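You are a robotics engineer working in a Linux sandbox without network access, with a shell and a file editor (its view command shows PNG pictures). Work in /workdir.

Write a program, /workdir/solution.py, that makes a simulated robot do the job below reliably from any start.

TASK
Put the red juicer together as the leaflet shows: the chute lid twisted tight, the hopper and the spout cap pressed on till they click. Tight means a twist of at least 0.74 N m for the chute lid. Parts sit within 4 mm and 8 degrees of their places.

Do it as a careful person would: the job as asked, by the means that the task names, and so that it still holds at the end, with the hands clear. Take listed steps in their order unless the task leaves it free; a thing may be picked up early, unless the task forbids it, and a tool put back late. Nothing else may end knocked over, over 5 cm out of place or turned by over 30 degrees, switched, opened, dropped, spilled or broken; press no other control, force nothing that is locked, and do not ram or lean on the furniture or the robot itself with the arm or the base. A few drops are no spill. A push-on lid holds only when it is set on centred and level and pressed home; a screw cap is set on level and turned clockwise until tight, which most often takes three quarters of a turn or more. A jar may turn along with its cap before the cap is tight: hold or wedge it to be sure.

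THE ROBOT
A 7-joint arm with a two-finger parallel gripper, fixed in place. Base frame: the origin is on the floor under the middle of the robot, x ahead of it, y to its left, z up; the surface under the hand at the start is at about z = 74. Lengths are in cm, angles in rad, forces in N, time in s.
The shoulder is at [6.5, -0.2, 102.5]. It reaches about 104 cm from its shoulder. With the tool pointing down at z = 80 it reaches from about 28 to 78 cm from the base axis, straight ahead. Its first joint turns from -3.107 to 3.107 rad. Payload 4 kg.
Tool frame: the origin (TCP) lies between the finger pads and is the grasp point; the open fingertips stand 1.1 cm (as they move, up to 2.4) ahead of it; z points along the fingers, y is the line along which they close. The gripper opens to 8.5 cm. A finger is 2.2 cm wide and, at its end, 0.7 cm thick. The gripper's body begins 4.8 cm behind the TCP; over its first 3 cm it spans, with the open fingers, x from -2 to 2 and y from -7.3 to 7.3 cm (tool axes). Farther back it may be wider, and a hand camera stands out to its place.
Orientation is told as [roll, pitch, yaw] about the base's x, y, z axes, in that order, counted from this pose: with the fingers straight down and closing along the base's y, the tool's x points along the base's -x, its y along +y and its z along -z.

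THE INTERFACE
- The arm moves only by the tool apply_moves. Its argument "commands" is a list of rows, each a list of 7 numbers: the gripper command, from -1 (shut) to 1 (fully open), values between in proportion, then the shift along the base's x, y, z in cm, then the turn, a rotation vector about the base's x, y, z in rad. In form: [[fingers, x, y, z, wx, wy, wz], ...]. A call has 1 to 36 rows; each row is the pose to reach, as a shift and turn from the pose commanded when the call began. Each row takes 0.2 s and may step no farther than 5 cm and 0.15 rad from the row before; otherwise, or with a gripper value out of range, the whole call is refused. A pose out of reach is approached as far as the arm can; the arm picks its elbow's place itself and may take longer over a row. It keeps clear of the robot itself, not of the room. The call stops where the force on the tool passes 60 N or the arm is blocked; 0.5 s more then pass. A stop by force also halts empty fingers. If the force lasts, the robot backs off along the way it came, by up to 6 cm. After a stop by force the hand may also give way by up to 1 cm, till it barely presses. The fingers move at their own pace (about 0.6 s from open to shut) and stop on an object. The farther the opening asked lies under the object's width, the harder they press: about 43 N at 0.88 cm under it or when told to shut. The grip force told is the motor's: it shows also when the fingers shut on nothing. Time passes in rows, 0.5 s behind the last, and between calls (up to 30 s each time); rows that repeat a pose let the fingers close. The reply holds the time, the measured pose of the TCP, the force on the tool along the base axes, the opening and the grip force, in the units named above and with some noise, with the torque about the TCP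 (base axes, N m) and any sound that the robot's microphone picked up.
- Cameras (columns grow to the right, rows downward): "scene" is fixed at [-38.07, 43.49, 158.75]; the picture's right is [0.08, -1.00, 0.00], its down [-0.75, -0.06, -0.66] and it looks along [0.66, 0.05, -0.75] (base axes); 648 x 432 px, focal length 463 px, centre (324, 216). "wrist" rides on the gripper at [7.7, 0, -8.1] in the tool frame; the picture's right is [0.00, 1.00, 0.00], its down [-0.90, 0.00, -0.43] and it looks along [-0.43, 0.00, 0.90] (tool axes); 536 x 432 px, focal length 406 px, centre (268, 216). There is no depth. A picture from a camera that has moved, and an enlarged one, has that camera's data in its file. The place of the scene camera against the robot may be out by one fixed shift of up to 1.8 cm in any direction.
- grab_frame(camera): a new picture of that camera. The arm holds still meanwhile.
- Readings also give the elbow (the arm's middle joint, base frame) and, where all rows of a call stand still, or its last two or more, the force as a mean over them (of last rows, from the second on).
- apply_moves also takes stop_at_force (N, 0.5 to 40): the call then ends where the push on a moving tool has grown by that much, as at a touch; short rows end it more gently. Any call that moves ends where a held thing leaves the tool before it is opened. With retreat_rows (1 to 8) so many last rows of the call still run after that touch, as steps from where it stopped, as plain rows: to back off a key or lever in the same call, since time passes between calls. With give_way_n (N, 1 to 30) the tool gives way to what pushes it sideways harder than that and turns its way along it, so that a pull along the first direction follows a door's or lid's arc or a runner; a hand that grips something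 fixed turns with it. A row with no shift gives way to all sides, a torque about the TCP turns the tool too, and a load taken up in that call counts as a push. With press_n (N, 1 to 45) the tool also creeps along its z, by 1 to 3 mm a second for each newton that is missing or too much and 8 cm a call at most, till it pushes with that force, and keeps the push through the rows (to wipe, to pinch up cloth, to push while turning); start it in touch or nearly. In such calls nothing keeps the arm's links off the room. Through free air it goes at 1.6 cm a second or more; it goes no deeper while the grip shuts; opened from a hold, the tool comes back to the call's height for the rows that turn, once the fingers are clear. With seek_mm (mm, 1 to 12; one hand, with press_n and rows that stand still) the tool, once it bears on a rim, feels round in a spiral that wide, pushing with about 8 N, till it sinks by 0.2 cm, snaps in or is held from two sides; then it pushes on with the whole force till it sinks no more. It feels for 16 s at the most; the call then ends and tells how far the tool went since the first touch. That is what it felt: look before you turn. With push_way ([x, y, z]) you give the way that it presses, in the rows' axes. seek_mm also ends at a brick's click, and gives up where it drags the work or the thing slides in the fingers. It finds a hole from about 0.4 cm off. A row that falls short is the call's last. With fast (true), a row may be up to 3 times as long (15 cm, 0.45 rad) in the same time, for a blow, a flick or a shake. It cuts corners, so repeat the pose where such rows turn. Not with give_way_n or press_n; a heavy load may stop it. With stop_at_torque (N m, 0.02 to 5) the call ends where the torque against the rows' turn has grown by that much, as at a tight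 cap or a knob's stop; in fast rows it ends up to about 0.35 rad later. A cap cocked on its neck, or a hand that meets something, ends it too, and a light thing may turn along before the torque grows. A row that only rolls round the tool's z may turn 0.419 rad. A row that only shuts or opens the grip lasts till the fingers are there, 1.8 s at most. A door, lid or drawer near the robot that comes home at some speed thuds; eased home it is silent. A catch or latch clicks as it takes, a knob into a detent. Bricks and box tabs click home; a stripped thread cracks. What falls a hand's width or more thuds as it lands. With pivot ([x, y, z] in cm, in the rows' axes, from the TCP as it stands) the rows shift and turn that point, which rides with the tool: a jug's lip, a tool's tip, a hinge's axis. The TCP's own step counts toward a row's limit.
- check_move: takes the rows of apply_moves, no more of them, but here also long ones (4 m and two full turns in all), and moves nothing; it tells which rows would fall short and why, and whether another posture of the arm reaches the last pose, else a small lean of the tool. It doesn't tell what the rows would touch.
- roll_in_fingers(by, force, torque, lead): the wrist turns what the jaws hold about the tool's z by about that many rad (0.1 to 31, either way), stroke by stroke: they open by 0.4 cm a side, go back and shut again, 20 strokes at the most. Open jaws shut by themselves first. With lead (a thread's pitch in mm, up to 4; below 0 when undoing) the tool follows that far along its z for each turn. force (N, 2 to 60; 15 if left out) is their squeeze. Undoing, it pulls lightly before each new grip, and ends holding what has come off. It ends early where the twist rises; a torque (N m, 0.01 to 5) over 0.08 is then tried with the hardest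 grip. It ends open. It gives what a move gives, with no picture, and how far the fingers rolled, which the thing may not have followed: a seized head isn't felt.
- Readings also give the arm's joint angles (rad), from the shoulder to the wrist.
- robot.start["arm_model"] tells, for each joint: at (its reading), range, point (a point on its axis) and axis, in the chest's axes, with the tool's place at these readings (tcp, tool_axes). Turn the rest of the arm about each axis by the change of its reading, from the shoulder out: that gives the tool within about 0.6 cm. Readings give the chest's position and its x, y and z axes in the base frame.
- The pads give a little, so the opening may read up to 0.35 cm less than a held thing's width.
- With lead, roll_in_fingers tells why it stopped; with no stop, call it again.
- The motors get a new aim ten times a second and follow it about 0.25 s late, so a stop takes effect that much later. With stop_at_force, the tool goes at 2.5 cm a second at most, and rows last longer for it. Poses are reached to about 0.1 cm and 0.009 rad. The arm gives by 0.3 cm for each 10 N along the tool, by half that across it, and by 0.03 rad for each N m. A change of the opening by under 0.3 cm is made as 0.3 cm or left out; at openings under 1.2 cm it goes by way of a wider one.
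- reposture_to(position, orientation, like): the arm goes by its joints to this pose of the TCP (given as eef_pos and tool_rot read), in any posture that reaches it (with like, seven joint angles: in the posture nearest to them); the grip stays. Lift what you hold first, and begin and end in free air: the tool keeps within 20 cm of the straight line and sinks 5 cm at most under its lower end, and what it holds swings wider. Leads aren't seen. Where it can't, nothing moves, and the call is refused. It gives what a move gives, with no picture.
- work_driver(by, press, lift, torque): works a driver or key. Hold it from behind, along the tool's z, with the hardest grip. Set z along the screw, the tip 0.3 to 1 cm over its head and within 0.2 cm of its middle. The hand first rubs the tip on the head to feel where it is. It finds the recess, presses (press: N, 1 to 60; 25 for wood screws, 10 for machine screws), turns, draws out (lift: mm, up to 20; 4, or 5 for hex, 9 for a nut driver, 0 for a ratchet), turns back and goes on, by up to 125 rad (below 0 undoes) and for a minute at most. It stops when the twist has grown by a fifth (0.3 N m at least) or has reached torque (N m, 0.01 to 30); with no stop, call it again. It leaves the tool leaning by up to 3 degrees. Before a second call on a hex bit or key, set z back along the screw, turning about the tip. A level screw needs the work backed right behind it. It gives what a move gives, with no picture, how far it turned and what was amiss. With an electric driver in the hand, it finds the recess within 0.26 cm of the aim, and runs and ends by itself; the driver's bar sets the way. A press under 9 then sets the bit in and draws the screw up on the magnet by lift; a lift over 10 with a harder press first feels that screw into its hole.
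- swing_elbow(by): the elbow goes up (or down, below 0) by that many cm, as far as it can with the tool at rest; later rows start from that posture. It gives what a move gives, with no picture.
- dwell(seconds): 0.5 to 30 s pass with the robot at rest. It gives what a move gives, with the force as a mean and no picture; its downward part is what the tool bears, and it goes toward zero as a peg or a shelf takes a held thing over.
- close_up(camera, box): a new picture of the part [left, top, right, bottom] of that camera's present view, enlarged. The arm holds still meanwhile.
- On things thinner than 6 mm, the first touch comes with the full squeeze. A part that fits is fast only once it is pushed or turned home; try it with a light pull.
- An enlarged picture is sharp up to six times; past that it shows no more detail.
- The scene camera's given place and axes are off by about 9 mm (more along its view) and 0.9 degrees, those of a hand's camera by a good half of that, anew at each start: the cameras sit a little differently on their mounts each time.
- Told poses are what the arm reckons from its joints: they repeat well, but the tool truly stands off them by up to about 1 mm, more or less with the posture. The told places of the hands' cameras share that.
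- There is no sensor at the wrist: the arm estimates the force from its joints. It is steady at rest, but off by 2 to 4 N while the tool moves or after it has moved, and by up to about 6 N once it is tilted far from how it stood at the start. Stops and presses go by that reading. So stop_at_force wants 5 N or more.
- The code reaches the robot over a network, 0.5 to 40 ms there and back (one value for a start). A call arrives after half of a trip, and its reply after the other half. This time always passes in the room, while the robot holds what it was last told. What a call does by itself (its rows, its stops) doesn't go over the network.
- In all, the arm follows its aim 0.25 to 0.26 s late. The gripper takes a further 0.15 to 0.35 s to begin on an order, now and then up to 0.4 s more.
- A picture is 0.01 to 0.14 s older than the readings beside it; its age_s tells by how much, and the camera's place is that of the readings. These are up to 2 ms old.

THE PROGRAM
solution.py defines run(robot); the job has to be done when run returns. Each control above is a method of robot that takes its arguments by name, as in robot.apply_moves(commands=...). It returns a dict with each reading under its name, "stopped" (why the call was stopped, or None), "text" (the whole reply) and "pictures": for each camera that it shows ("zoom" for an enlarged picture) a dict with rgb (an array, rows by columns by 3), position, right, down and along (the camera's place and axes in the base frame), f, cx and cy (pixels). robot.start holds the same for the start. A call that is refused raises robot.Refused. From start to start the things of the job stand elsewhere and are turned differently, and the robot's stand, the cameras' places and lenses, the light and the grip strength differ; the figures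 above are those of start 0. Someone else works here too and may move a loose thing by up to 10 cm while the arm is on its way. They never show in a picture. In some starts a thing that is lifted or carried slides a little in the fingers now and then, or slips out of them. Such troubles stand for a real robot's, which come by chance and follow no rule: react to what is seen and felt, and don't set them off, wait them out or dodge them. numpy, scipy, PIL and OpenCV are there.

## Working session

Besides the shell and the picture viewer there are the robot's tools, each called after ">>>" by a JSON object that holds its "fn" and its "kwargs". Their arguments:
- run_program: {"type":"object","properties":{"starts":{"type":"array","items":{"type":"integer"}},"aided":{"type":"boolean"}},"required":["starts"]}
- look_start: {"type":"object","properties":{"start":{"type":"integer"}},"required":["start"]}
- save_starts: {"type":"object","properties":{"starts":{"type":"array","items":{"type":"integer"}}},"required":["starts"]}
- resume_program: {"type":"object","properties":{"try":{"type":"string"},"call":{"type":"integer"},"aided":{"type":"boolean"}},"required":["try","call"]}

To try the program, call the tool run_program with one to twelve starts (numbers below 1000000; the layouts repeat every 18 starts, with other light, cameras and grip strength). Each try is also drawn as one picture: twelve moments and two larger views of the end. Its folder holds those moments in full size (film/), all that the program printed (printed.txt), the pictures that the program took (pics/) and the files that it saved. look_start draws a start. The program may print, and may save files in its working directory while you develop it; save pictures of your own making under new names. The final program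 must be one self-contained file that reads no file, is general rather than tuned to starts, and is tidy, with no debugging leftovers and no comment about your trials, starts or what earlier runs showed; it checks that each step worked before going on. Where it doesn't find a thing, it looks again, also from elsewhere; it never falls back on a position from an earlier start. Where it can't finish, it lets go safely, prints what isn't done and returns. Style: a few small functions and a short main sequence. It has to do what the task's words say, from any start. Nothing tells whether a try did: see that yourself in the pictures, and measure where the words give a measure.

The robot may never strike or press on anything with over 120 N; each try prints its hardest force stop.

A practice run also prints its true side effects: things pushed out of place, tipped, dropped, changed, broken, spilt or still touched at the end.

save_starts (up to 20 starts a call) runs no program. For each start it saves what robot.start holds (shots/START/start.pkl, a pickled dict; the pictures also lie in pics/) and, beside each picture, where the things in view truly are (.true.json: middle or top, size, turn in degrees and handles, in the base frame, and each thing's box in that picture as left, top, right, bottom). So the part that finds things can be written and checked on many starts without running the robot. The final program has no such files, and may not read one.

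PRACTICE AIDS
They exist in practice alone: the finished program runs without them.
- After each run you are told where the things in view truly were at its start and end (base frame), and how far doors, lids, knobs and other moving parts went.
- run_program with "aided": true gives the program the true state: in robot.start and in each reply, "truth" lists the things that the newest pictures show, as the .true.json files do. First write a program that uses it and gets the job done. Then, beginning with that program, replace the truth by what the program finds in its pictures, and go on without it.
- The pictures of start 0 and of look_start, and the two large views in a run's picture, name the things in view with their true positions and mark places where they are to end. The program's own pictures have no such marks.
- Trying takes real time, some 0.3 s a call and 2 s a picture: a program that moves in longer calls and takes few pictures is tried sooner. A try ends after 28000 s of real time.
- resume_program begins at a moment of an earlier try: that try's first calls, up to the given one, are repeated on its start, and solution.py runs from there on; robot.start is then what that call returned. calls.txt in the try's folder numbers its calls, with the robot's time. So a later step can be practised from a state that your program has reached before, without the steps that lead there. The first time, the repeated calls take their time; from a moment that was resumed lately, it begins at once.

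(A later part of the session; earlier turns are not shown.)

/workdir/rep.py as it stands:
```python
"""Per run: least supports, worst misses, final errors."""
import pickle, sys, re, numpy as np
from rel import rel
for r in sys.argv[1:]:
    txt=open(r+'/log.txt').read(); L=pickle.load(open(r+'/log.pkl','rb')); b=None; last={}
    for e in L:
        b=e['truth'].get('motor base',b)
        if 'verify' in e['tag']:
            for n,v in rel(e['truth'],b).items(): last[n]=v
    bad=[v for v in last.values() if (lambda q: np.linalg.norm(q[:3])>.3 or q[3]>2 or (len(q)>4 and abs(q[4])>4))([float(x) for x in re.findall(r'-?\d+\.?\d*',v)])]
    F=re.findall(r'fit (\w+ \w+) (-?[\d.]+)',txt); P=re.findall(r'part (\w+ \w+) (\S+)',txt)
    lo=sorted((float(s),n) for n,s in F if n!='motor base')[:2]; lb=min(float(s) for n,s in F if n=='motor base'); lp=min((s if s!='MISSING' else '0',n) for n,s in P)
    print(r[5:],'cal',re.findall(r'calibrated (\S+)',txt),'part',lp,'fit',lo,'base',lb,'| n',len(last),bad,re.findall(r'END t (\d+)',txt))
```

>>> {"fn": "run_program", "kwargs": {"starts": [37,38,40,41,42,43,44,45,46,47,48,49], "aided": true}}

```text
start 37: the program ran to its end; ended at 792 s after 411 calls; force stops 0; side effects: mini lid broken; picture: runs/023_start37/film.png
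truly, at the start (base frame, cm): motor base middle [26.4, 46.9, 82.2], turned -46.0 degrees; juice beaker middle [29.3, 65.8, 78.8], turned 81.0 degrees; pulp beaker middle [43.7, 59.2, 78.8], turned 58.0 degrees; froth sieve middle [48.9, 37.0, 75.5], turned -53.0 degrees; juicing bowl middle [0.0, 75.2, 77.6], turned 46.0 degrees; wiper cage middle [4.0, 58.1, 76.5], turned 38.0 degrees; cone strainer middle [16.4, 71.8, 76.8], turned -16.0 degrees; screw auger middle [59.4, 45.7, 78.4], turned 117.0 degrees; food pusher middle [44.8, 16.0, 79.6], turned -129.0 degrees; spout cap middle [8.5, 50.0, 75.0], turned 54.0 degrees; chute lid middle [55.1, 23.5, 79.6], turned 43.0 degrees; feed hopper middle [40.4, 27.5, 76.2], turned 42.0 degrees
truly, at the end (base frame, cm): motor base middle [26.4, 46.9, 82.2], turned -46.0 degrees; juice beaker middle [18.2, 55.5, 79.4], turned 15.0 degrees; pulp beaker middle [34.5, 38.3, 79.4], turned 112.0 degrees; froth sieve middle [18.3, 55.4, 84.1], turned -40.0 degrees; juicing bowl middle [26.2, 46.6, 90.1], turned -46.0 degrees; wiper cage middle [26.5, 46.7, 90.1], turned -47.0 degrees; cone strainer middle [26.5, 46.8, 90.4], turned -14.0 degrees; screw auger middle [26.3, 46.9, 92.4], turned 116.0 degrees; food pusher middle [44.8, 16.0, 79.6], turned -129.0 degrees; spout cap middle [19.2, 54.3, 90.6], turned 97.0 degrees; chute lid middle [-596.7, 753.2, -6001.1], turned 130.0 degrees; feed hopper middle [40.0, 27.6, 76.2], turned 67.0 degrees
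truly, parts that move: green tray right inner wall turns from 90 (shut) to 0 (open) degrees: -0 at the start, -0 to -0 on the way, -0 at the end; green tray right wall top turns from 90 (shut) to 0 (open) degrees: -0 at the start, -0 to -0 on the way, -0 at the end; green tray right outer wall turns from 90 (shut) to 0 (open) degrees: 0 at the start, 0 to 0 on the way, 0 at the end; green tray right front ear turns from 90 (shut) to 0 (open) degrees: -0 at the start, -0 to -0 on the way, -0 at the end
Trying again: the arm was stopped: stopped in row 15: the held thing left the tool; the commanded pose is now the measured one.
Trying again: the chute lid is not where it should be.
Trying again: the chute lid is not where it should be.
Trying again: the chute lid is not where it should be.
Trying again: the chute lid is not where it should be.
Stopped: the chute lid could not be fitted. Not done: chute lid, feed hopper, food pusher.

start 38: the program ran to its end; ended at 773 s after 479 calls; force stops 0; side effects: none; picture: runs/023_start38/film.png
truly, at the start (base frame, cm): motor base middle [35.0, 42.4, 82.2], turned -47.0 degrees; juice beaker middle [40.5, 69.2, 78.8], turned -110.0 degrees; pulp beaker middle [53.2, 53.9, 78.8], turned 137.0 degrees; froth sieve middle [58.6, 37.9, 75.5], turned -47.0 degrees; shaft seal middle [54.8, 30.3, 74.7], turned 23.0 degrees; juicing bowl middle [6.0, 69.3, 77.6], turned -118.0 degrees; wiper cage middle [15.8, 56.4, 76.5], turned -44.0 degrees; cone strainer middle [26.0, 67.1, 76.8], turned 43.0 degrees; screw auger middle [80.7, 35.3, 78.4], turned 35.0 degrees; food pusher middle [58.3, 11.7, 79.6], turned 128.0 degrees; spout cap middle [43.5, 55.0, 75.0], turned -72.0 degrees; chute lid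 middle [72.2, 47.7, 79.6], turned 81.0 degrees; feed hopper middle [49.9, 20.3, 76.2], turned 44.0 degrees
truly, at the end (base frame, cm): motor base middle [35.0, 42.4, 82.2], turned -47.0 degrees; juice beaker middle [27.0, 51.1, 79.4], turned -179.0 degrees; pulp beaker middle [43.0, 33.7, 79.4], turned 163.0 degrees; froth sieve middle [27.0, 51.0, 84.1], turned -45.0 degrees; juicing bowl middle [34.9, 42.2, 90.1], turned -47.0 degrees; wiper cage middle [35.0, 42.3, 90.1], turned -47.0 degrees; cone strainer middle [35.1, 42.3, 90.4], turned 48.0 degrees; screw auger middle [35.1, 42.4, 92.4], turned 38.0 degrees; food pusher middle [58.3, 11.7, 79.6], turned 128.0 degrees; spout cap middle [27.9, 49.9, 90.6], turned -50.0 degrees; chute lid middle [67.1, 54.1, 79.6], turned 83.0 degrees; feed hopper middle [49.9, 20.3, 76.2], turned 44.0 degrees
truly, parts that move: green tray right inner wall turns from 90 (shut) to 0 (open) degrees: -0 at the start, -0 to -0 on the way, -0 at the end; green tray right wall top turns from 90 (shut) to 0 (open) degrees: -0 at the start, -0 to -0 on the way, -0 at the end; green tray right outer wall turns from 90 (shut) to 0 (open) degrees: 0 at the start, 0 to 0 on the way, 0 at the end
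Trying again: the shaft seal does not go into its seat.
Trying again: there is no free way.
Trying again: there is no free way.
Trying again: there is no free way.
Trying again: there is no free way.
Trying again: the chute lid is not where it should be.
Stopped: the chute lid could not be fitted. Not done: chute lid, feed hopper, food pusher.

start 40: the program ran to its end; ended at 671 s after 410 calls; force stops 0; side effects: none; picture: runs/023_start40/film.png
truly, at the start (base frame, cm): motor base middle [40.5, 33.6, 82.2], turned -44.0 degrees; juice beaker middle [43.8, 53.1, 78.8], turned 20.0 degrees; pulp beaker middle [55.9, 45.0, 78.8], turned -93.0 degrees; froth sieve middle [65.9, 36.7, 75.5], turned 25.0 degrees; shaft seal middle [62.6, -2.7, 74.7], turned -132.0 degrees; juicing bowl middle [18.4, 65.3, 77.6], turned 43.0 degrees; wiper cage middle [19.4, 47.1, 76.5], turned -46.0 degrees; cone strainer middle [32.8, 61.1, 76.8], turned -43.0 degrees; screw auger middle [75.9, 27.6, 78.4], turned 75.0 degrees; food pusher middle [81.7, 18.3, 79.6], turned -108.0 degrees; spout cap middle [39.0, 20.6, 75.0], turned -147.0 degrees; chute lid middle [70.9, 9.7, 79.6], turned 42.0 degrees; feed hopper middle [57.7, 16.5, 76.2], turned -58.0 degrees
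truly, at the end (base frame, cm): motor base middle [38.1, 36.9, 82.2], turned -45.0 degrees; juice beaker middle [29.8, 45.2, 79.4], turned 17.0 degrees; pulp beaker middle [46.5, 28.7, 79.4], turned -92.0 degrees; froth sieve middle [29.7, 45.3, 84.1], turned 18.0 degrees; juicing bowl middle [38.0, 36.9, 90.1], turned -45.0 degrees; food pusher middle [38.1, 37.1, 102.7], turned -100.0 degrees; spout cap middle [30.8, 44.4, 90.6], turned -95.0 degrees; chute lid middle [38.1, 37.0, 98.1], turned -46.0 degrees; feed hopper middle [38.1, 37.0, 104.7], turned -63.0 degrees
truly, parts that move: green tray right inner wall turns from 90 (shut) to 0 (open) degrees: -0 at the start, -0 to -0 on the way, -0 at the end; green tray right wall top turns from 90 (shut) to 0 (open) degrees: -0 at the start, -0 to -0 on the way, -0 at the end; green tray right outer wall turns from 90 (shut) to 0 (open) degrees: 0 at the start, 0 to 0 on the way, 0 at the end; green tray right front ear turns from 90 (shut) to 0 (open) degrees: -0 at the start, -0 to -0 on the way, -0 at the end
   MOVED motor base [40.5, 33.6, 82.2] -> [38.1, 36.9, 82.2] -45.0 0 at juice beaker 48
Trying again: the motor base has moved.
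Trying again: the arm was stopped: stopped in row 3: the held thing left the tool; the commanded pose is now the measured one.
The juicer is put together.

start 41: the program ran to its end; ended at 476 s after 317 calls; force stops 0; side effects: none; picture: runs/023_start41/film.png
truly, at the start (base frame, cm): motor base middle [36.6, 36.3, 82.2], turned -45.0 degrees; juice beaker middle [37.9, 53.6, 78.8], turned -133.0 degrees; pulp beaker middle [64.0, 38.4, 78.8], turned 43.0 degrees; froth sieve middle [58.1, 25.3, 75.5], turned -40.0 degrees; shaft seal middle [61.5, 1.0, 74.7], turned 99.0 degrees; juicing bowl middle [12.0, 64.4, 77.6], turned 45.0 degrees; wiper cage middle [16.7, 49.8, 76.5], turned -47.0 degrees; cone strainer middle [31.5, 63.5, 76.8], turned 20.0 degrees; screw auger middle [48.1, 47.5, 78.4], turned -32.0 degrees; food pusher middle [63.0, 10.9, 79.6], turned -78.0 degrees; spout cap middle [24.1, 34.9, 75.0], turned 26.0 degrees; chute lid middle [79.7, 32.0, 79.6], turned 89.0 degrees; feed hopper middle [48.6, 16.1, 76.2], turned 43.0 degrees
truly, at the end (base frame, cm): motor base middle [36.6, 36.3, 82.2], turned -45.0 degrees; juice beaker middle [28.3, 44.6, 79.4], turned -126.0 degrees; pulp beaker middle [44.9, 27.8, 79.4], turned 93.0 degrees; froth sieve middle [28.3, 44.5, 84.1], turned -31.0 degrees; juicing bowl middle [36.3, 36.1, 90.1], turned -44.0 degrees; food pusher middle [36.4, 36.3, 102.7], turned -78.0 degrees; spout cap middle [29.0, 43.4, 90.6], turned -18.0 degrees; chute lid middle [36.5, 36.2, 98.1], turned 12.0 degrees; feed hopper middle [36.5, 36.2, 104.7], turned 41.0 degrees
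truly, parts that move: green tray right inner wall turns from 90 (shut) to 0 (open) degrees: -0 at the start, -0 to -0 on the way, -0 at the end; green tray right wall top turns from 90 (shut) to 0 (open) degrees: -0 at the start, -0 to -0 on the way, -0 at the end; green tray right outer wall turns from 90 (shut) to 0 (open) degrees: 0 at the start, 0 to 0 on the way, 0 at the end; green tray right front ear turns from 90 (shut) to 0 (open) degrees: -0 at the start, -0 to -0 on the way, -0 at the end
The juicer is put together.

start 42: the program ran to its end; ended at 483 s after 316 calls; force stops 0; side effects: none; picture: runs/023_start42/film.png
truly, at the start (base frame, cm): motor base middle [36.6, 36.3, 82.2], turned -45.0 degrees; juice beaker middle [41.5, 56.1, 78.8], turned 58.0 degrees; pulp beaker middle [54.7, 47.5, 78.8], turned 86.0 degrees; froth sieve middle [72.0, 39.1, 75.5], turned -148.0 degrees; shaft seal middle [64.9, 2.3, 74.7], turned 131.0 degrees; juicing bowl middle [9.7, 63.8, 77.6], turned 42.0 degrees; wiper cage middle [16.3, 49.4, 76.5], turned 134.0 degrees; cone strainer middle [25.9, 58.7, 76.8], turned -114.0 degrees; screw auger middle [80.8, 26.5, 78.4], turned 96.0 degrees; food pusher middle [58.4, 6.6, 79.6], turned -123.0 degrees; spout cap middle [46.6, 42.4, 75.0], turned 130.0 degrees; chute lid middle [69.3, 14.6, 79.6], turned 38.0 degrees; feed hopper middle [50.2, 13.3, 76.2], turned -55.0 degrees
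truly, at the end (base frame, cm): motor base middle [36.6, 36.3, 82.2], turned -45.0 degrees; juice beaker middle [28.3, 44.7, 79.4], turned 65.0 degrees; pulp beaker middle [45.0, 28.0, 79.4], turned 92.0 degrees; froth sieve middle [28.2, 44.8, 84.1], turned -168.0 degrees; juicing bowl middle [36.5, 36.0, 90.1], turned -44.0 degrees; food pusher middle [36.6, 36.2, 102.7], turned -123.0 degrees; spout cap middle [29.2, 43.4, 90.6], turned -172.0 degrees; chute lid middle [36.6, 36.2, 98.1], turned -51.0 degrees; feed hopper middle [36.6, 36.2, 104.7], turned -55.0 degrees
truly, parts that move: green tray right inner wall turns from 90 (shut) to 0 (open) degrees: -0 at the start, -0 to -0 on the way, -0 at the end; green tray right wall top turns from 90 (shut) to 0 (open) degrees: -0 at the start, -0 to -0 on the way, -0 at the end; green tray right outer wall turns from 90 (shut) to 0 (open) degrees: 0 at the start, 0 to 0 on the way, 0 at the end; green tray right front ear turns from 90 (shut) to 0 (open) degrees: -0 at the start, -0 to -0 on the way, -0 at the end; green tray right back ear turns from 90 (shut) to 0 (open) degrees: 0 at the start, 0 to 0 on the way, 0 at the end
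   lowered shaft seal [-0.05 -0.15 -0.21]
The juicer is put together.

start 43: the program ran to its end; ended at 612 s after 434 calls; force stops 0; side effects: none; picture: runs/023_start43/film.png
truly, at the start (base frame, cm): motor base middle [22.9, 37.7, 82.2], turned -45.0 degrees; juice beaker middle [55.8, 47.1, 78.8], turned -42.0 degrees; pulp beaker middle [38.7, 41.8, 78.8], turned -72.0 degrees; froth sieve middle [42.5, 55.4, 75.5], turned -126.0 degrees; shaft seal middle [44.2, 11.0, 74.7], turned -98.0 degrees; juicing bowl middle [-0.2, 67.9, 77.6], turned 46.0 degrees; wiper cage middle [6.2, 53.9, 76.5], turned -45.0 degrees; cone strainer middle [17.7, 65.2, 76.8], turned 170.0 degrees; screw auger middle [49.0, 29.6, 78.4], turned 106.0 degrees; food pusher middle [68.1, 26.3, 79.6], turned 113.0 degrees; spout cap middle [27.5, 50.7, 75.0], turned 44.0 degrees; chute lid middle [56.8, 15.2, 79.6], turned 40.0 degrees; feed hopper middle [39.4, 20.1, 76.2], turned 34.0 degrees; green tray right inner wall middle [-6.5, 76.5, 74.1], turned to -0.0 degrees (shut 90.0, open 0.0)
truly, at the end (base frame, cm): motor base middle [22.9, 37.6, 82.2], turned -45.0 degrees; juice beaker middle [14.6, 46.2, 79.4], turned -57.0 degrees; froth sieve middle [14.7, 46.2, 84.1], turned -120.0 degrees; juicing bowl middle [22.7, 37.5, 90.1], turned -45.0 degrees; food pusher middle [22.8, 37.7, 102.7], turned 109.0 degrees; spout cap middle [15.4, 44.9, 90.6], turned 61.0 degrees; chute lid middle [22.8, 37.6, 98.1], turned -56.0 degrees; feed hopper middle [22.8, 37.6, 104.7], turned 35.0 degrees
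truly, parts that move: green tray right inner wall turns from 90 (shut) to 0 (open) degrees: -0 at the start, -0 to -0 on the way, -0 at the end; green tray right wall top turns from 90 (shut) to 0 (open) degrees: -0 at the start, -0 to -0 on the way, -0 at the end; green tray right front ear turns from 90 (shut) to 0 (open) degrees: -0 at the start, -0 to -0 on the way, -0 at the end; green tray right back ear turns from 90 (shut) to 0 (open) degrees: 0 at the start, 0 to 0 on the way, 0 at the end
Trying again: the shaft seal does not go into its seat.
   lowered shaft seal [ 0.15 -0.28 -0.19]
The juicer is put together.

start 44: the program ran to its end; ended at 501 s after 344 calls; force stops 0; side effects: none; picture: runs/023_start44/film.png
truly, at the start (base frame, cm): motor base middle [38.7, 39.2, 82.2], turned -45.0 degrees; juice beaker middle [47.3, 58.4, 78.8], turned 41.0 degrees; pulp beaker middle [60.4, 49.6, 78.8], turned -64.0 degrees; froth sieve middle [64.5, 29.5, 75.5], turned 7.0 degrees; shaft seal middle [67.7, 5.7, 74.7], turned -97.0 degrees; juicing bowl middle [14.4, 67.5, 77.6], turned 40.0 degrees; wiper cage middle [24.5, 57.9, 76.5], turned -45.0 degrees; cone strainer middle [37.3, 68.6, 76.8], turned -21.0 degrees; screw auger middle [75.7, 42.0, 78.4], turned 15.0 degrees; food pusher middle [61.9, 12.7, 79.6], turned -34.0 degrees; spout cap middle [38.5, 24.7, 75.0], turned -170.0 degrees; chute lid middle [74.7, 15.7, 79.6], turned -46.0 degrees; feed hopper middle [53.0, 19.9, 76.2], turned 45.0 degrees
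truly, at the end (base frame, cm): motor base middle [38.7, 39.2, 82.2], turned -45.0 degrees; juice beaker middle [30.3, 47.4, 79.4], turned 6.0 degrees; pulp beaker middle [47.1, 30.9, 79.4], turned -35.0 degrees; froth sieve middle [30.3, 47.3, 84.1], turned 13.0 degrees; juicing bowl middle [38.6, 39.0, 90.1], turned -44.0 degrees; food pusher middle [38.7, 39.1, 102.7], turned -37.0 degrees; spout cap middle [31.3, 46.3, 90.6], turned 169.0 degrees; chute lid middle [38.7, 39.1, 98.1], turned -140.0 degrees; feed hopper middle [38.7, 39.1, 104.7], turned 10.0 degrees
truly, parts that move: green tray right inner wall turns from 90 (shut) to 0 (open) degrees: -0 at the start, -0 to -0 on the way, -0 at the end; green tray right wall top turns from 90 (shut) to 0 (open) degrees: -0 at the start, -0 to -0 on the way, -0 at the end; green tray right front ear turns from 90 (shut) to 0 (open) degrees: -0 at the start, -0 to -0 on the way, -0 at the end; green tray right outer wall turns from 90 (shut) to 0 (open) degrees: 0 at the start, 0 to 0 on the way, 0 at the end
   lowered chute lid [ 0.12 -0.19  0.07]
The juicer is put together.

start 45: the program ran to its end; ended at 508 s after 348 calls; force stops 0; side effects: none; picture: runs/023_start45/film.png
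truly, at the start (base frame, cm): motor base middle [43.6, 36.3, 82.2], turned -45.0 degrees; juice beaker middle [56.0, 47.1, 78.8], turned -168.0 degrees; pulp beaker middle [60.9, 36.3, 78.8], turned -45.0 degrees; froth sieve middle [75.5, 9.5, 75.5], turned 140.0 degrees; shaft seal middle [69.3, 1.4, 74.7], turned 161.0 degrees; juicing bowl middle [20.5, 66.9, 77.6], turned 43.0 degrees; wiper cage middle [22.8, 50.0, 76.5], turned -47.0 degrees; cone strainer middle [38.8, 62.3, 76.8], turned -44.0 degrees; screw auger middle [68.8, 27.2, 78.4], turned 22.0 degrees; food pusher middle [64.1, 6.9, 79.6], turned -77.0 degrees; spout cap middle [44.6, 20.9, 75.0], turned -1.0 degrees; chute lid middle [74.8, 44.4, 79.6], turned 66.0 degrees; feed hopper middle [57.7, 16.0, 76.2], turned 130.0 degrees
truly, at the end (base frame, cm): motor base middle [43.6, 36.3, 82.2], turned -45.0 degrees; juice beaker middle [35.3, 44.7, 79.4], turned -177.0 degrees; pulp beaker middle [51.9, 27.8, 79.4], turned -43.0 degrees; froth sieve middle [35.4, 44.6, 84.1], turned 141.0 degrees; juicing bowl middle [43.5, 36.1, 90.1], turned -45.0 degrees; food pusher middle [43.6, 36.3, 102.7], turned -77.0 degrees; spout cap middle [36.3, 43.6, 90.6], turned 52.0 degrees; chute lid middle [43.6, 36.3, 98.1], turned -21.0 degrees; feed hopper middle [43.6, 36.3, 104.7], turned 131.0 degrees
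truly, parts that move: green tray right inner wall turns from 90 (shut) to 0 (open) degrees: -0 at the start, -0 to -0 on the way, -0 at the end; green tray right wall top turns from 90 (shut) to 0 (open) degrees: -0 at the start, -0 to -0 on the way, -0 at the end; green tray right outer wall turns from 90 (shut) to 0 (open) degrees: 0 at the start, 0 to 0 on the way, 0 at the end; green tray right front ear turns from 90 (shut) to 0 (open) degrees: -0 at the start, -0 to -0 on the way, -0 at the end
The juicer is put together.

start 46: the program ran to its end; ended at 735 s after 481 calls; force stops 0; side effects: none; picture: runs/023_start46/film.png
truly, at the start (base frame, cm): motor base middle [40.1, 32.7, 82.2], turned -45.0 degrees; juice beaker middle [43.0, 50.6, 78.8], turned -48.0 degrees; pulp beaker middle [52.0, 39.3, 78.8], turned 50.0 degrees; froth sieve middle [78.1, 22.8, 75.5], turned -13.0 degrees; shaft seal middle [66.5, -1.1, 74.7], turned -52.0 degrees; juicing bowl middle [22.1, 68.8, 77.6], turned -136.0 degrees; wiper cage middle [19.2, 44.9, 76.5], turned -43.0 degrees; cone strainer middle [32.7, 58.0, 76.8], turned -43.0 degrees; screw auger middle [66.3, 41.8, 78.4], turned 128.0 degrees; food pusher middle [59.6, 3.6, 79.6], turned -121.0 degrees; spout cap middle [25.7, 32.9, 75.0], turned -88.0 degrees; chute lid middle [70.3, 9.7, 79.6], turned 39.0 degrees; feed hopper middle [54.5, 14.9, 76.2], turned 44.0 degrees
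truly, at the end (base frame, cm): motor base middle [39.9, 33.1, 82.2], turned -45.0 degrees; juice beaker middle [31.4, 41.4, 79.4], turned -47.0 degrees; pulp beaker middle [48.3, 24.7, 79.4], turned 14.0 degrees; froth sieve middle [31.3, 41.5, 84.1], turned -20.0 degrees; juicing bowl middle [39.8, 32.9, 90.1], turned -44.0 degrees; food pusher middle [40.0, 33.0, 102.7], turned -119.0 degrees; spout cap middle [32.5, 40.3, 90.6], turned -58.0 degrees; chute lid middle [40.0, 33.1, 98.1], turned -40.0 degrees; feed hopper middle [40.0, 33.1, 104.7], turned 43.0 degrees
truly, parts that move: green tray right inner wall turns from 90 (shut) to 0 (open) degrees: -0 at the start, -0 to -0 on the way, -0 at the end; green tray right wall top turns from 90 (shut) to 0 (open) degrees: -0 at the start, -0 to -0 on the way, -0 at the end; green tray right outer wall turns from 90 (shut) to 0 (open) degrees: 0 at the start, 0 to 0 on the way, 0 at the end; green tray right back ear turns from 90 (shut) to 0 (open) degrees: 0 at the start, 0 to 0 on the way, 0 at the end; green tray right front ear turns from 90 (shut) to 0 (open) degrees: -0 at the start, -0 to -0 on the way, -0 at the end
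Trying again: the shaft seal does not go into its seat.
   lowered shaft seal [ 0.18 -0.08 -0.22]
   lowered juicing bowl [0.15 0.01 0.28]
Trying again: the spout cap did not click.
The juicer is put together.

start 47: the program ran to its end; ended at 639 s after 434 calls; force stops 0; side effects: none; picture: runs/023_start47/film.png
truly, at the start (base frame, cm): motor base middle [33.0, 46.9, 82.2], turned -45.0 degrees; juice beaker middle [35.5, 68.2, 78.8], turned 136.0 degrees; pulp beaker middle [45.0, 58.4, 78.8], turned 164.0 degrees; froth sieve middle [56.9, 45.7, 75.5], turned -123.0 degrees; shaft seal middle [53.3, 37.4, 74.7], turned 55.0 degrees; juicing bowl middle [12.2, 80.5, 77.6], turned 46.0 degrees; wiper cage middle [12.0, 60.3, 76.5], turned -39.0 degrees; cone strainer middle [21.7, 69.2, 76.8], turned -42.0 degrees; screw auger middle [78.8, 48.9, 78.4], turned 5.0 degrees; food pusher middle [61.4, 19.6, 79.6], turned -49.0 degrees; spout cap middle [20.8, 45.5, 75.0], turned 65.0 degrees; chute lid middle [69.2, 32.7, 79.6], turned -69.0 degrees; feed hopper middle [48.3, 24.4, 76.2], turned 47.0 degrees
truly, at the end (base frame, cm): motor base middle [33.0, 46.9, 82.2], turned -45.0 degrees; juice beaker middle [24.6, 55.3, 79.4], turned 75.0 degrees; pulp beaker middle [41.5, 38.4, 79.4], turned -146.0 degrees; froth sieve middle [24.6, 55.3, 84.1], turned -124.0 degrees; juicing bowl middle [32.9, 46.7, 90.1], turned -45.0 degrees; food pusher middle [32.9, 46.8, 102.7], turned -46.0 degrees; spout cap middle [25.7, 54.1, 90.6], turned 5.0 degrees; chute lid middle [33.0, 46.8, 98.1], turned -161.0 degrees; feed hopper middle [33.0, 46.8, 104.7], turned 43.0 degrees
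truly, parts that move: green tray right inner wall turns from 90 (shut) to 0 (open) degrees: -0 at the start, -0 to -0 on the way, -0 at the end; green tray right wall top turns from 90 (shut) to 0 (open) degrees: -0 at the start, -0 to -0 on the way, -0 at the end; green tray right outer wall turns from 90 (shut) to 0 (open) degrees: 0 at the start, 0 to 0 on the way, 0 at the end; green tray right front ear turns from 90 (shut) to 0 (open) degrees: -0 at the start, -0 to -0 on the way, -0 at the end
Trying again: the shaft seal does not go into its seat.
The juicer is put together.

start 48: the program ran to its end; ended at 598 s after 404 calls; force stops 0; side effects: none; picture: runs/023_start48/film.png
truly, at the start (base frame, cm): motor base middle [31.1, 39.4, 82.2], turned -41.0 degrees; juice beaker middle [37.3, 60.9, 78.8], turned 140.0 degrees; pulp beaker middle [54.8, 28.8, 78.8], turned 136.0 degrees; froth sieve middle [60.2, 51.5, 75.5], turned 64.0 degrees; shaft seal middle [58.9, 9.7, 74.7], turned -58.0 degrees; juicing bowl middle [9.8, 72.0, 77.6], turned 45.0 degrees; wiper cage middle [16.5, 59.2, 76.5], turned 40.0 degrees; cone strainer middle [26.3, 67.8, 76.8], turned 51.0 degrees; screw auger middle [45.0, 49.6, 78.4], turned -68.0 degrees; food pusher middle [63.8, 19.6, 79.6], turned 83.0 degrees; spout cap middle [7.8, 54.0, 75.0], turned 144.0 degrees; chute lid middle [71.9, 32.2, 79.6], turned 149.0 degrees; feed hopper middle [45.5, 18.5, 76.2], turned 47.0 degrees
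truly, at the end (base frame, cm): motor base middle [31.1, 39.4, 82.2], turned -42.0 degrees; juice beaker middle [22.2, 47.3, 79.4], turned 113.0 degrees; pulp beaker middle [39.9, 31.7, 79.4], turned 134.0 degrees; froth sieve middle [22.2, 47.3, 84.1], turned 13.0 degrees; juicing bowl middle [30.9, 39.2, 90.1], turned -41.0 degrees; food pusher middle [31.1, 39.3, 102.7], turned 81.0 degrees; spout cap middle [23.2, 46.1, 90.6], turned 85.0 degrees; chute lid middle [31.1, 39.3, 98.1], turned 57.0 degrees; feed hopper middle [31.1, 39.3, 104.7], turned 44.0 degrees
truly, parts that move: green tray right inner wall turns from 90 (shut) to 0 (open) degrees: -0 at the start, -0 to -0 on the way, -0 at the end; green tray right wall top turns from 90 (shut) to 0 (open) degrees: -0 at the start, -0 to -0 on the way, -0 at the end; green tray right front ear turns from 90 (shut) to 0 (open) degrees: -0 at the start, -0 to -0 on the way, -0 at the end; green tray right outer wall turns from 90 (shut) to 0 (open) degrees: 0 at the start, 0 to 0 on the way, 0 at the end
Trying again: the shaft seal does not go into its seat.
   lowered chute lid [0.19 0.02 0.11]
The juicer is put together.

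start 49: the program ran to its end; ended at 863 s after 542 calls; force stops 0; side effects: none; picture: runs/023_start49/film.png
truly, at the start (base frame, cm): motor base middle [48.3, 14.4, 82.2], turned -89.0 degrees; juice beaker middle [62.8, 24.8, 78.8], turned 127.0 degrees; pulp beaker middle [62.5, 3.6, 78.8], turned -96.0 degrees; froth sieve middle [79.9, -10.1, 75.5], turned 79.0 degrees; shaft seal middle [66.7, -12.4, 74.7], turned -58.0 degrees; juicing bowl middle [54.0, 52.1, 77.6], turned 0.0 degrees; wiper cage middle [46.3, 38.5, 76.5], turned -94.0 degrees; cone strainer middle [74.1, 39.8, 76.8], turned -56.0 degrees; screw auger middle [77.2, 1.8, 78.4], turned 137.0 degrees; food pusher middle [57.0, -10.6, 79.6], turned 83.0 degrees; spout cap middle [58.5, 16.3, 75.0], turned 93.0 degrees; chute lid middle [56.8, -23.1, 79.6], turned 173.0 degrees; feed hopper middle [46.0, -8.8, 76.2], turned -1.0 degrees
truly, at the end (base frame, cm): motor base middle [48.3, 14.4, 82.2], turned -89.0 degrees; juice beaker middle [48.2, 26.1, 79.4], turned 125.0 degrees; pulp beaker middle [48.5, 2.6, 79.4], turned -94.0 degrees; froth sieve middle [48.3, 26.2, 84.1], turned 34.0 degrees; juicing bowl middle [48.2, 14.4, 90.1], turned -88.0 degrees; food pusher middle [48.4, 14.4, 102.7], turned 86.0 degrees; spout cap middle [48.1, 24.8, 90.6], turned 143.0 degrees; chute lid middle [48.4, 14.4, 98.1], turned 92.0 degrees; feed hopper middle [48.4, 14.4, 104.7], turned 5.0 degrees
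truly, parts that move: green tray right inner wall turns from 90 (shut) to 0 (open) degrees: -0 at the start, -0 to -0 on the way, -0 at the end; green tray right wall top turns from 90 (shut) to 0 (open) degrees: -0 at the start, -0 to -0 on the way, -0 at the end; green tray right front ear turns from 90 (shut) to 0 (open) degrees: -0 at the start, -0 to -0 on the way, -0 at the end; green tray right outer wall turns from 90 (shut) to 0 (open) degrees: 0 at the start, 0 to 0 on the way, 0 at the end
Trying again: the shaft seal does not go into its seat.
Trying again: the juicing bowl does not go into its seat.
The juicer is put together.
```

```bash
cd /workdir && python rep.py runs/023*; for s in 38 43 47; do echo "--- $s"; awk '/===== shaft seal/,/===== juicing bowl/' runs/023_start$s/log.txt | grep -v "   part\|juicer" | sed -n '5,24p' | cut -c1-125; done
```

```text
023_start37 cal ['0.64'] part ('0', 'chute lid') fit [(0.09, 'chute lid'), (0.09, 'chute lid')] base 0.38 | n 9 [] ['792']
023_start38 cal ['0.48'] part ('0.41', 'food pusher') fit [(-0.01, 'chute lid'), (0.42, 'cone strainer')] base 0.39 | n 9 [] ['773']
023_start40 cal ['0.56'] part ('0', 'food pusher') fit [(0.46, 'spout cap'), (0.52, 'spout cap')] base -0.01 | n 12 [] ['670']
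023_start41 cal ['0.57'] part ('0.52', 'cone strainer') fit [(0.51, 'spout cap'), (0.59, 'spout cap')] base 0.29 | n 12 ['scap 0.0,-0.4,0.0 t0'] ['475']
023_start42 cal ['0.36'] part ('0.40', 'juice beaker') fit [(0.43, 'spout cap'), (0.46, 'spout cap')] base 0.18 | n 12 [] ['482']
023_start43 cal ['0.54'] part ('0.35', 'cone strainer') fit [(0.51, 'spout cap'), (0.52, 'spout cap')] base 0.3 | n 12 ['jbea -0.2,0.2,0.1 t0', 'fsie -0.1,0.3,0.0 t0'] ['612']
023_start44 cal ['0.48'] part ('0.43', 'spout cap') fit [(0.46, 'spout cap'), (0.5, 'chute lid')] base 0.0 | n 12 [] ['501']
023_start45 cal ['0.52'] part ('0.40', 'juice beaker') fit [(0.41, 'cone strainer'), (0.43, 'spout cap')] base 0.27 | n 12 [] ['507']
023_start46 cal ['0.44'] part ('0', 'food pusher') fit [(0.37, 'spout cap'), (0.38, 'spout cap')] base 0.27 | n 12 [] ['735']
023_start47 cal ['0.42'] part ('0.41', 'juice beaker') fit [(0.51, 'screw auger'), (0.52, 'juicing bowl')] base 0.31 | n 12 [] ['639']
023_start48 cal ['0.46'] part ('0.46', 'juice beaker') fit [(0.46, 'spout cap'), (0.54, 'screw auger')] base 0.36 | n 12 [] ['597']
023_start49 cal ['0.46'] part ('0.27', 'spout cap') fit [(0.44, 'spout cap'), (0.45, 'screw auger')] base 0.31 | n 12 [] ['862']
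--- 38
   fit shaft seal 0.63 miss [ 0.05 -0.05  0.  ] yaw 0 tilt 0
 #97 apply 3 [54.86, 30.22, 78.49] [0.0, 0.0, -2.428] F [-0.5, -0.2, 0.9] T [-0.04, -0.08, 0.04] w 4.99 0.1 q 0.6 0.9 0.1 1.3
 #98 picture 30 set_in grasp locate look
   fit shaft seal 0.58 miss [ 0.05 -0.02  0.01] yaw 0 tilt 0
 #99 apply 5 8 [54.85, 30.21, 76.41] [0.0, 0.0, -2.428] F [-0.2, 1.3, 0.7] T [-0.14, 0.06, 0.13] w 4.99 0.0 q 0.6 0.9 0.1 1.4
 #100 apply 3 [54.87, 30.21, 76.49] [0.0, 0.0, -2.428] F [-0.1, 0.8, 0.1] T [0.05, 0.15, 0.09] w 3.04 9.7 q 0.6 0.9 0.1 1.4 -
 #101 apply 3 [54.83, 30.21, 78.47] [0.0, 0.002, -2.428] F [-0.1, 0.5, -0.2] T [0.08, 0.08, -0.13] w 3.04 9.7 q 0.6 0.9 0.1 1
 #102 picture 31 fit set_in grip look
   fit shaft seal 0.60 miss [-0.09 -0.14 -0.31] yaw 0 tilt 0
 #103 apply 10 [35.11, 42.53, 94.87] [0.0, 0.025, -2.395] F [0.1, -0.1, -0.2] T [0.21, -0.04, 0.0] w 3.04 10.1 q 1.1 0.5 0.1 
 #104 picture 32 fit set_in grip look
   fit shaft seal 0.59 miss [-0.05 -0.12 -0.16] yaw 0 tilt 1
   fit motor base 0.55 miss [-0.04  0.03  0.04] yaw -0 tilt 0
 #105 apply 13 6 [35.11, 42.6, 92.88] [0.0, 0.035, -2.393] F [-0.2, 1.3, -0.6] T [-0.18, -0.06, 0.0] w 3.17 12.7 q 1.1 0.6 0.
 #106 apply 1 [35.23, 42.49, 93.3] [-0.002, 0.03, -2.393] F [-1.1, 0.4, -0.1] T [0.03, 0.02, -0.11] w 3.2 18.3 q 1.0 0.6 0.1 
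 #107 apply 9 6 [35.18, 42.49, 92.47] [-0.002, 0.03, -2.393] F [-1.6, 0.0, 0.8] T [0.02, 0.03, 0.15] w 3.2 17.6 q 1.0 0.6 0.1
 #108 apply 1 [35.15, 42.73, 92.9] [-0.002, 0.03, -2.393] F [-0.5, 0.6, 0.0] T [0.02, -0.18, -0.13] w 3.2 18.1 q 1.0 0.6 0.1 
 #109 apply 8 6 [35.22, 42.73, 92.68] [-0.002, 0.03, -2.393] F [-0.9, 0.0, 0.7] T [0.11, 0.03, 0.08] w 3.2 17.8 q 1.0 0.6 0.1
 #110 apply 1 [34.93, 42.62, 93.11] [-0.002, 0.03, -2.393] F [0.1, -0.4, -0.4] T [0.28, 0.13, -0.24] w 3.2 18.4 q 1.0 0.6 0.1
 #111 apply 1 [34.98, 42.71, 92.99] [-0.002, 0.03, -2.393] F [-0.1, -0.7, 0.1] T [0.4, 0.04, 0.06] w 3.2 18.4 q 1.0 0.6 0.1 1
--- 43
   fit shaft seal 0.79 miss [ 0.13  0.06 -0.01] yaw 0 tilt 0
 #101 apply 3 [44.28, 10.98, 78.41] [0.0, -0.004, -1.534] F [-0.5, -1.3, 1.5] T [0.14, 0.04, -0.03] w 5.01 0.1 q 0.1 0.6 -0.2
 #102 apply 1 [44.32, 11.09, 78.55] [0.0, -0.004, -1.534] F [-0.7, -1.0, 1.0] T [0.11, -0.01, -0.13] w 5.01 0.1 q 0.1 0.6 -0.
 #103 apply 1 [44.3, 11.08, 78.45] [0.005, 0.004, -1.544] F [-0.9, -0.4, 0.9] T [0.06, -0.09, -0.11] w 5.01 0.0 q 0.1 0.6 -0.
 #104 apply 1 [44.41, 11.04, 78.39] [-0.007, 0.0, -1.543] F [-0.4, -0.5, 0.7] T [0.18, -0.01, -0.18] w 5.01 0.0 q 0.1 0.6 -0.
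 #105 picture 30 set_in grasp locate look
   fit shaft seal 0.72 miss [ 0.09  0.08 -0.01] yaw 0 tilt 0
 #106 apply 4 8 [44.34, 11.06, 76.45] [0.003, 0.004, -1.534] F [-0.4, -0.1, 2.1] T [-0.04, -0.04, 0.01] w 5.01 0.1 q 0.2 0.7 
 #107 apply 3 [44.35, 11.07, 76.46] [0.005, 0.004, -1.534] F [-0.5, 0.0, 2.1] T [-0.03, -0.06, 0.02] w 2.91 13.7 q 0.2 0.7 -0
 #108 apply 3 [44.33, 11.07, 78.5] [0.005, 0.004, -1.534] F [0.0, -0.1, 0.9] T [0.03, -0.05, -0.22] w 2.91 14.2 q 0.1 0.6 -0.
 #109 picture 31 fit set_in grip look
   fit shaft seal 0.68 miss [ 0.13 -0.13 -0.2 ] yaw 0 tilt 0
 #110 apply 13 [22.91, 37.92, 94.78] [-0.007, 0.037, -1.654] F [0.4, -0.4, 0.1] T [0.05, 0.02, 0.05] w 2.91 14.0 q 0.9 0.4 -0
 #111 picture 32 fit set_in grip look
   fit shaft seal 0.58 miss [ 0.05 -0.06 -0.17] yaw 0 tilt 2
   fit motor base 0.49 miss [ 0.05 -0.    0.07] yaw 0 tilt 0
 #112 apply 13 6 [22.96, 37.87, 92.71] [-0.007, 0.037, -1.663] F [-0.7, -0.2, 1.0] T [0.05, -0.02, -0.07] w 2.91 13.5 q 0.9 0
 #113 apply 1 [23.01, 37.98, 93.17] [-0.003, 0.046, -1.663] F [0.3, 0.1, 0.9] T [-0.03, 0.08, -0.15] w 2.91 14.3 q 0.9 0.4 -0
 #114 apply 1 [23.23, 37.95, 93.14] [0.002, 0.035, -1.655] F [0.3, 0.4, 1.7] T [-0.18, 0.2, -0.07] w 2.91 14.0 q 0.9 0.4 -0.3
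 #115 apply 1 [23.05, 37.91, 93.02] [-0.007, 0.039, -1.655] F [0.5, 0.2, 1.0] T [-0.1, 0.2, -0.07] w 2.91 14.5 q 0.9 0.4 -0.3
--- 47
   fit shaft seal 0.71 miss [-0.08  0.02 -0.01] yaw 0 tilt 0
 #106 apply 3 [53.21, 37.46, 78.5] [0.0, -0.003, -2.333] F [0.1, -2.0, 0.6] T [0.12, -0.15, 0.03] w 5.0 0.1 q 0.7 1.0 -0.0 1.
 #107 picture 30 set_in grasp locate look
   fit shaft seal 0.77 miss [-0.08 -0.    0.04] yaw 0 tilt 0
 #108 apply 5 8 [53.26, 37.36, 76.44] [0.0, -0.002, -2.335] F [0.2, -1.4, 0.1] T [0.15, 0.07, -0.05] w 5.0 0.2 q 0.7 1.0 -0.0
 #109 apply 3 [53.25, 37.35, 76.43] [0.002, -0.002, -2.334] F [-0.1, -1.3, 0.4] T [0.13, 0.02, 0.01] w 2.96 10.6 q 0.7 1.0 -0
 #110 apply 3 [53.26, 37.34, 78.44] [0.002, -0.003, -2.334] F [1.0, 0.5, -2.4] T [-0.03, 0.22, -0.01] w 2.96 10.9 q 0.7 0.9 -
 #111 picture 31 fit set_in grip look
   fit shaft seal 0.71 miss [-0.09 -0.13 -0.13] yaw 0 tilt 0
 #112 apply 10 [33.0, 46.85, 94.61] [0.006, 0.005, -2.354] F [0.4, 0.2, -0.1] T [-0.25, -0.06, -0.04] w 2.96 10.3 q 1.0 0.6 -
 #113 picture 32 fit set_in grip look
   fit shaft seal 0.65 miss [-0.08 -0.05 -0.09] yaw 0 tilt 0
   fit motor base 0.49 miss [0.05 0.   0.12] yaw -0 tilt 0
 #114 apply 13 6 [32.96, 46.94, 90.7] [-0.005, 0.002, -2.355] F [-1.0, -1.2, -0.7] T [0.06, -0.02, 0.04] w 3.16 16.9 q 1.0 0.
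 #115 apply 1 [33.09, 46.93, 91.07] [0.002, -0.004, -2.353] F [-2.8, -2.9, -3.0] T [-0.03, -0.05, 0.19] w 3.16 16.9 q 1.0 0.7
 #116 apply 1 [33.1, 46.93, 91.08] [-0.002, -0.002, -2.361] F [-4.2, -3.8, -2.5] T [0.03, -0.03, 0.17] w 3.16 16.8 q 1.0 0.7 
 #117 apply 1 [33.1, 46.92, 91.08] [-0.003, 0.0, -2.349] F [-5.5, -3.2, -2.7] T [0.11, -0.03, 0.01] w 3.16 17.0 q 1.0 0.7 -0.
 #118 apply 4 6 [33.16, 46.89, 90.89] [-0.005, 0.004, -2.348] F [-3.3, -2.6, 1.0] T [-0.07, -0.16, 0.11] w 3.13 16.4 q 1.0 0.
 #119 apply 1 [33.12, 46.94, 91.04] [0.009, -0.003, -2.362] F [-3.4, -3.5, -2.8] T [0.01, 0.03, -0.02] w 3.13 16.6 q 1.0 0.7 
 #120 apply 1 [33.14, 46.96, 91.12] [0.002, -0.003, -2.36] F [-3.7, -5.4, -4.9] T [0.0, -0.11, -0.09] w 3.13 15.9 q 1.0 0.7 -
```

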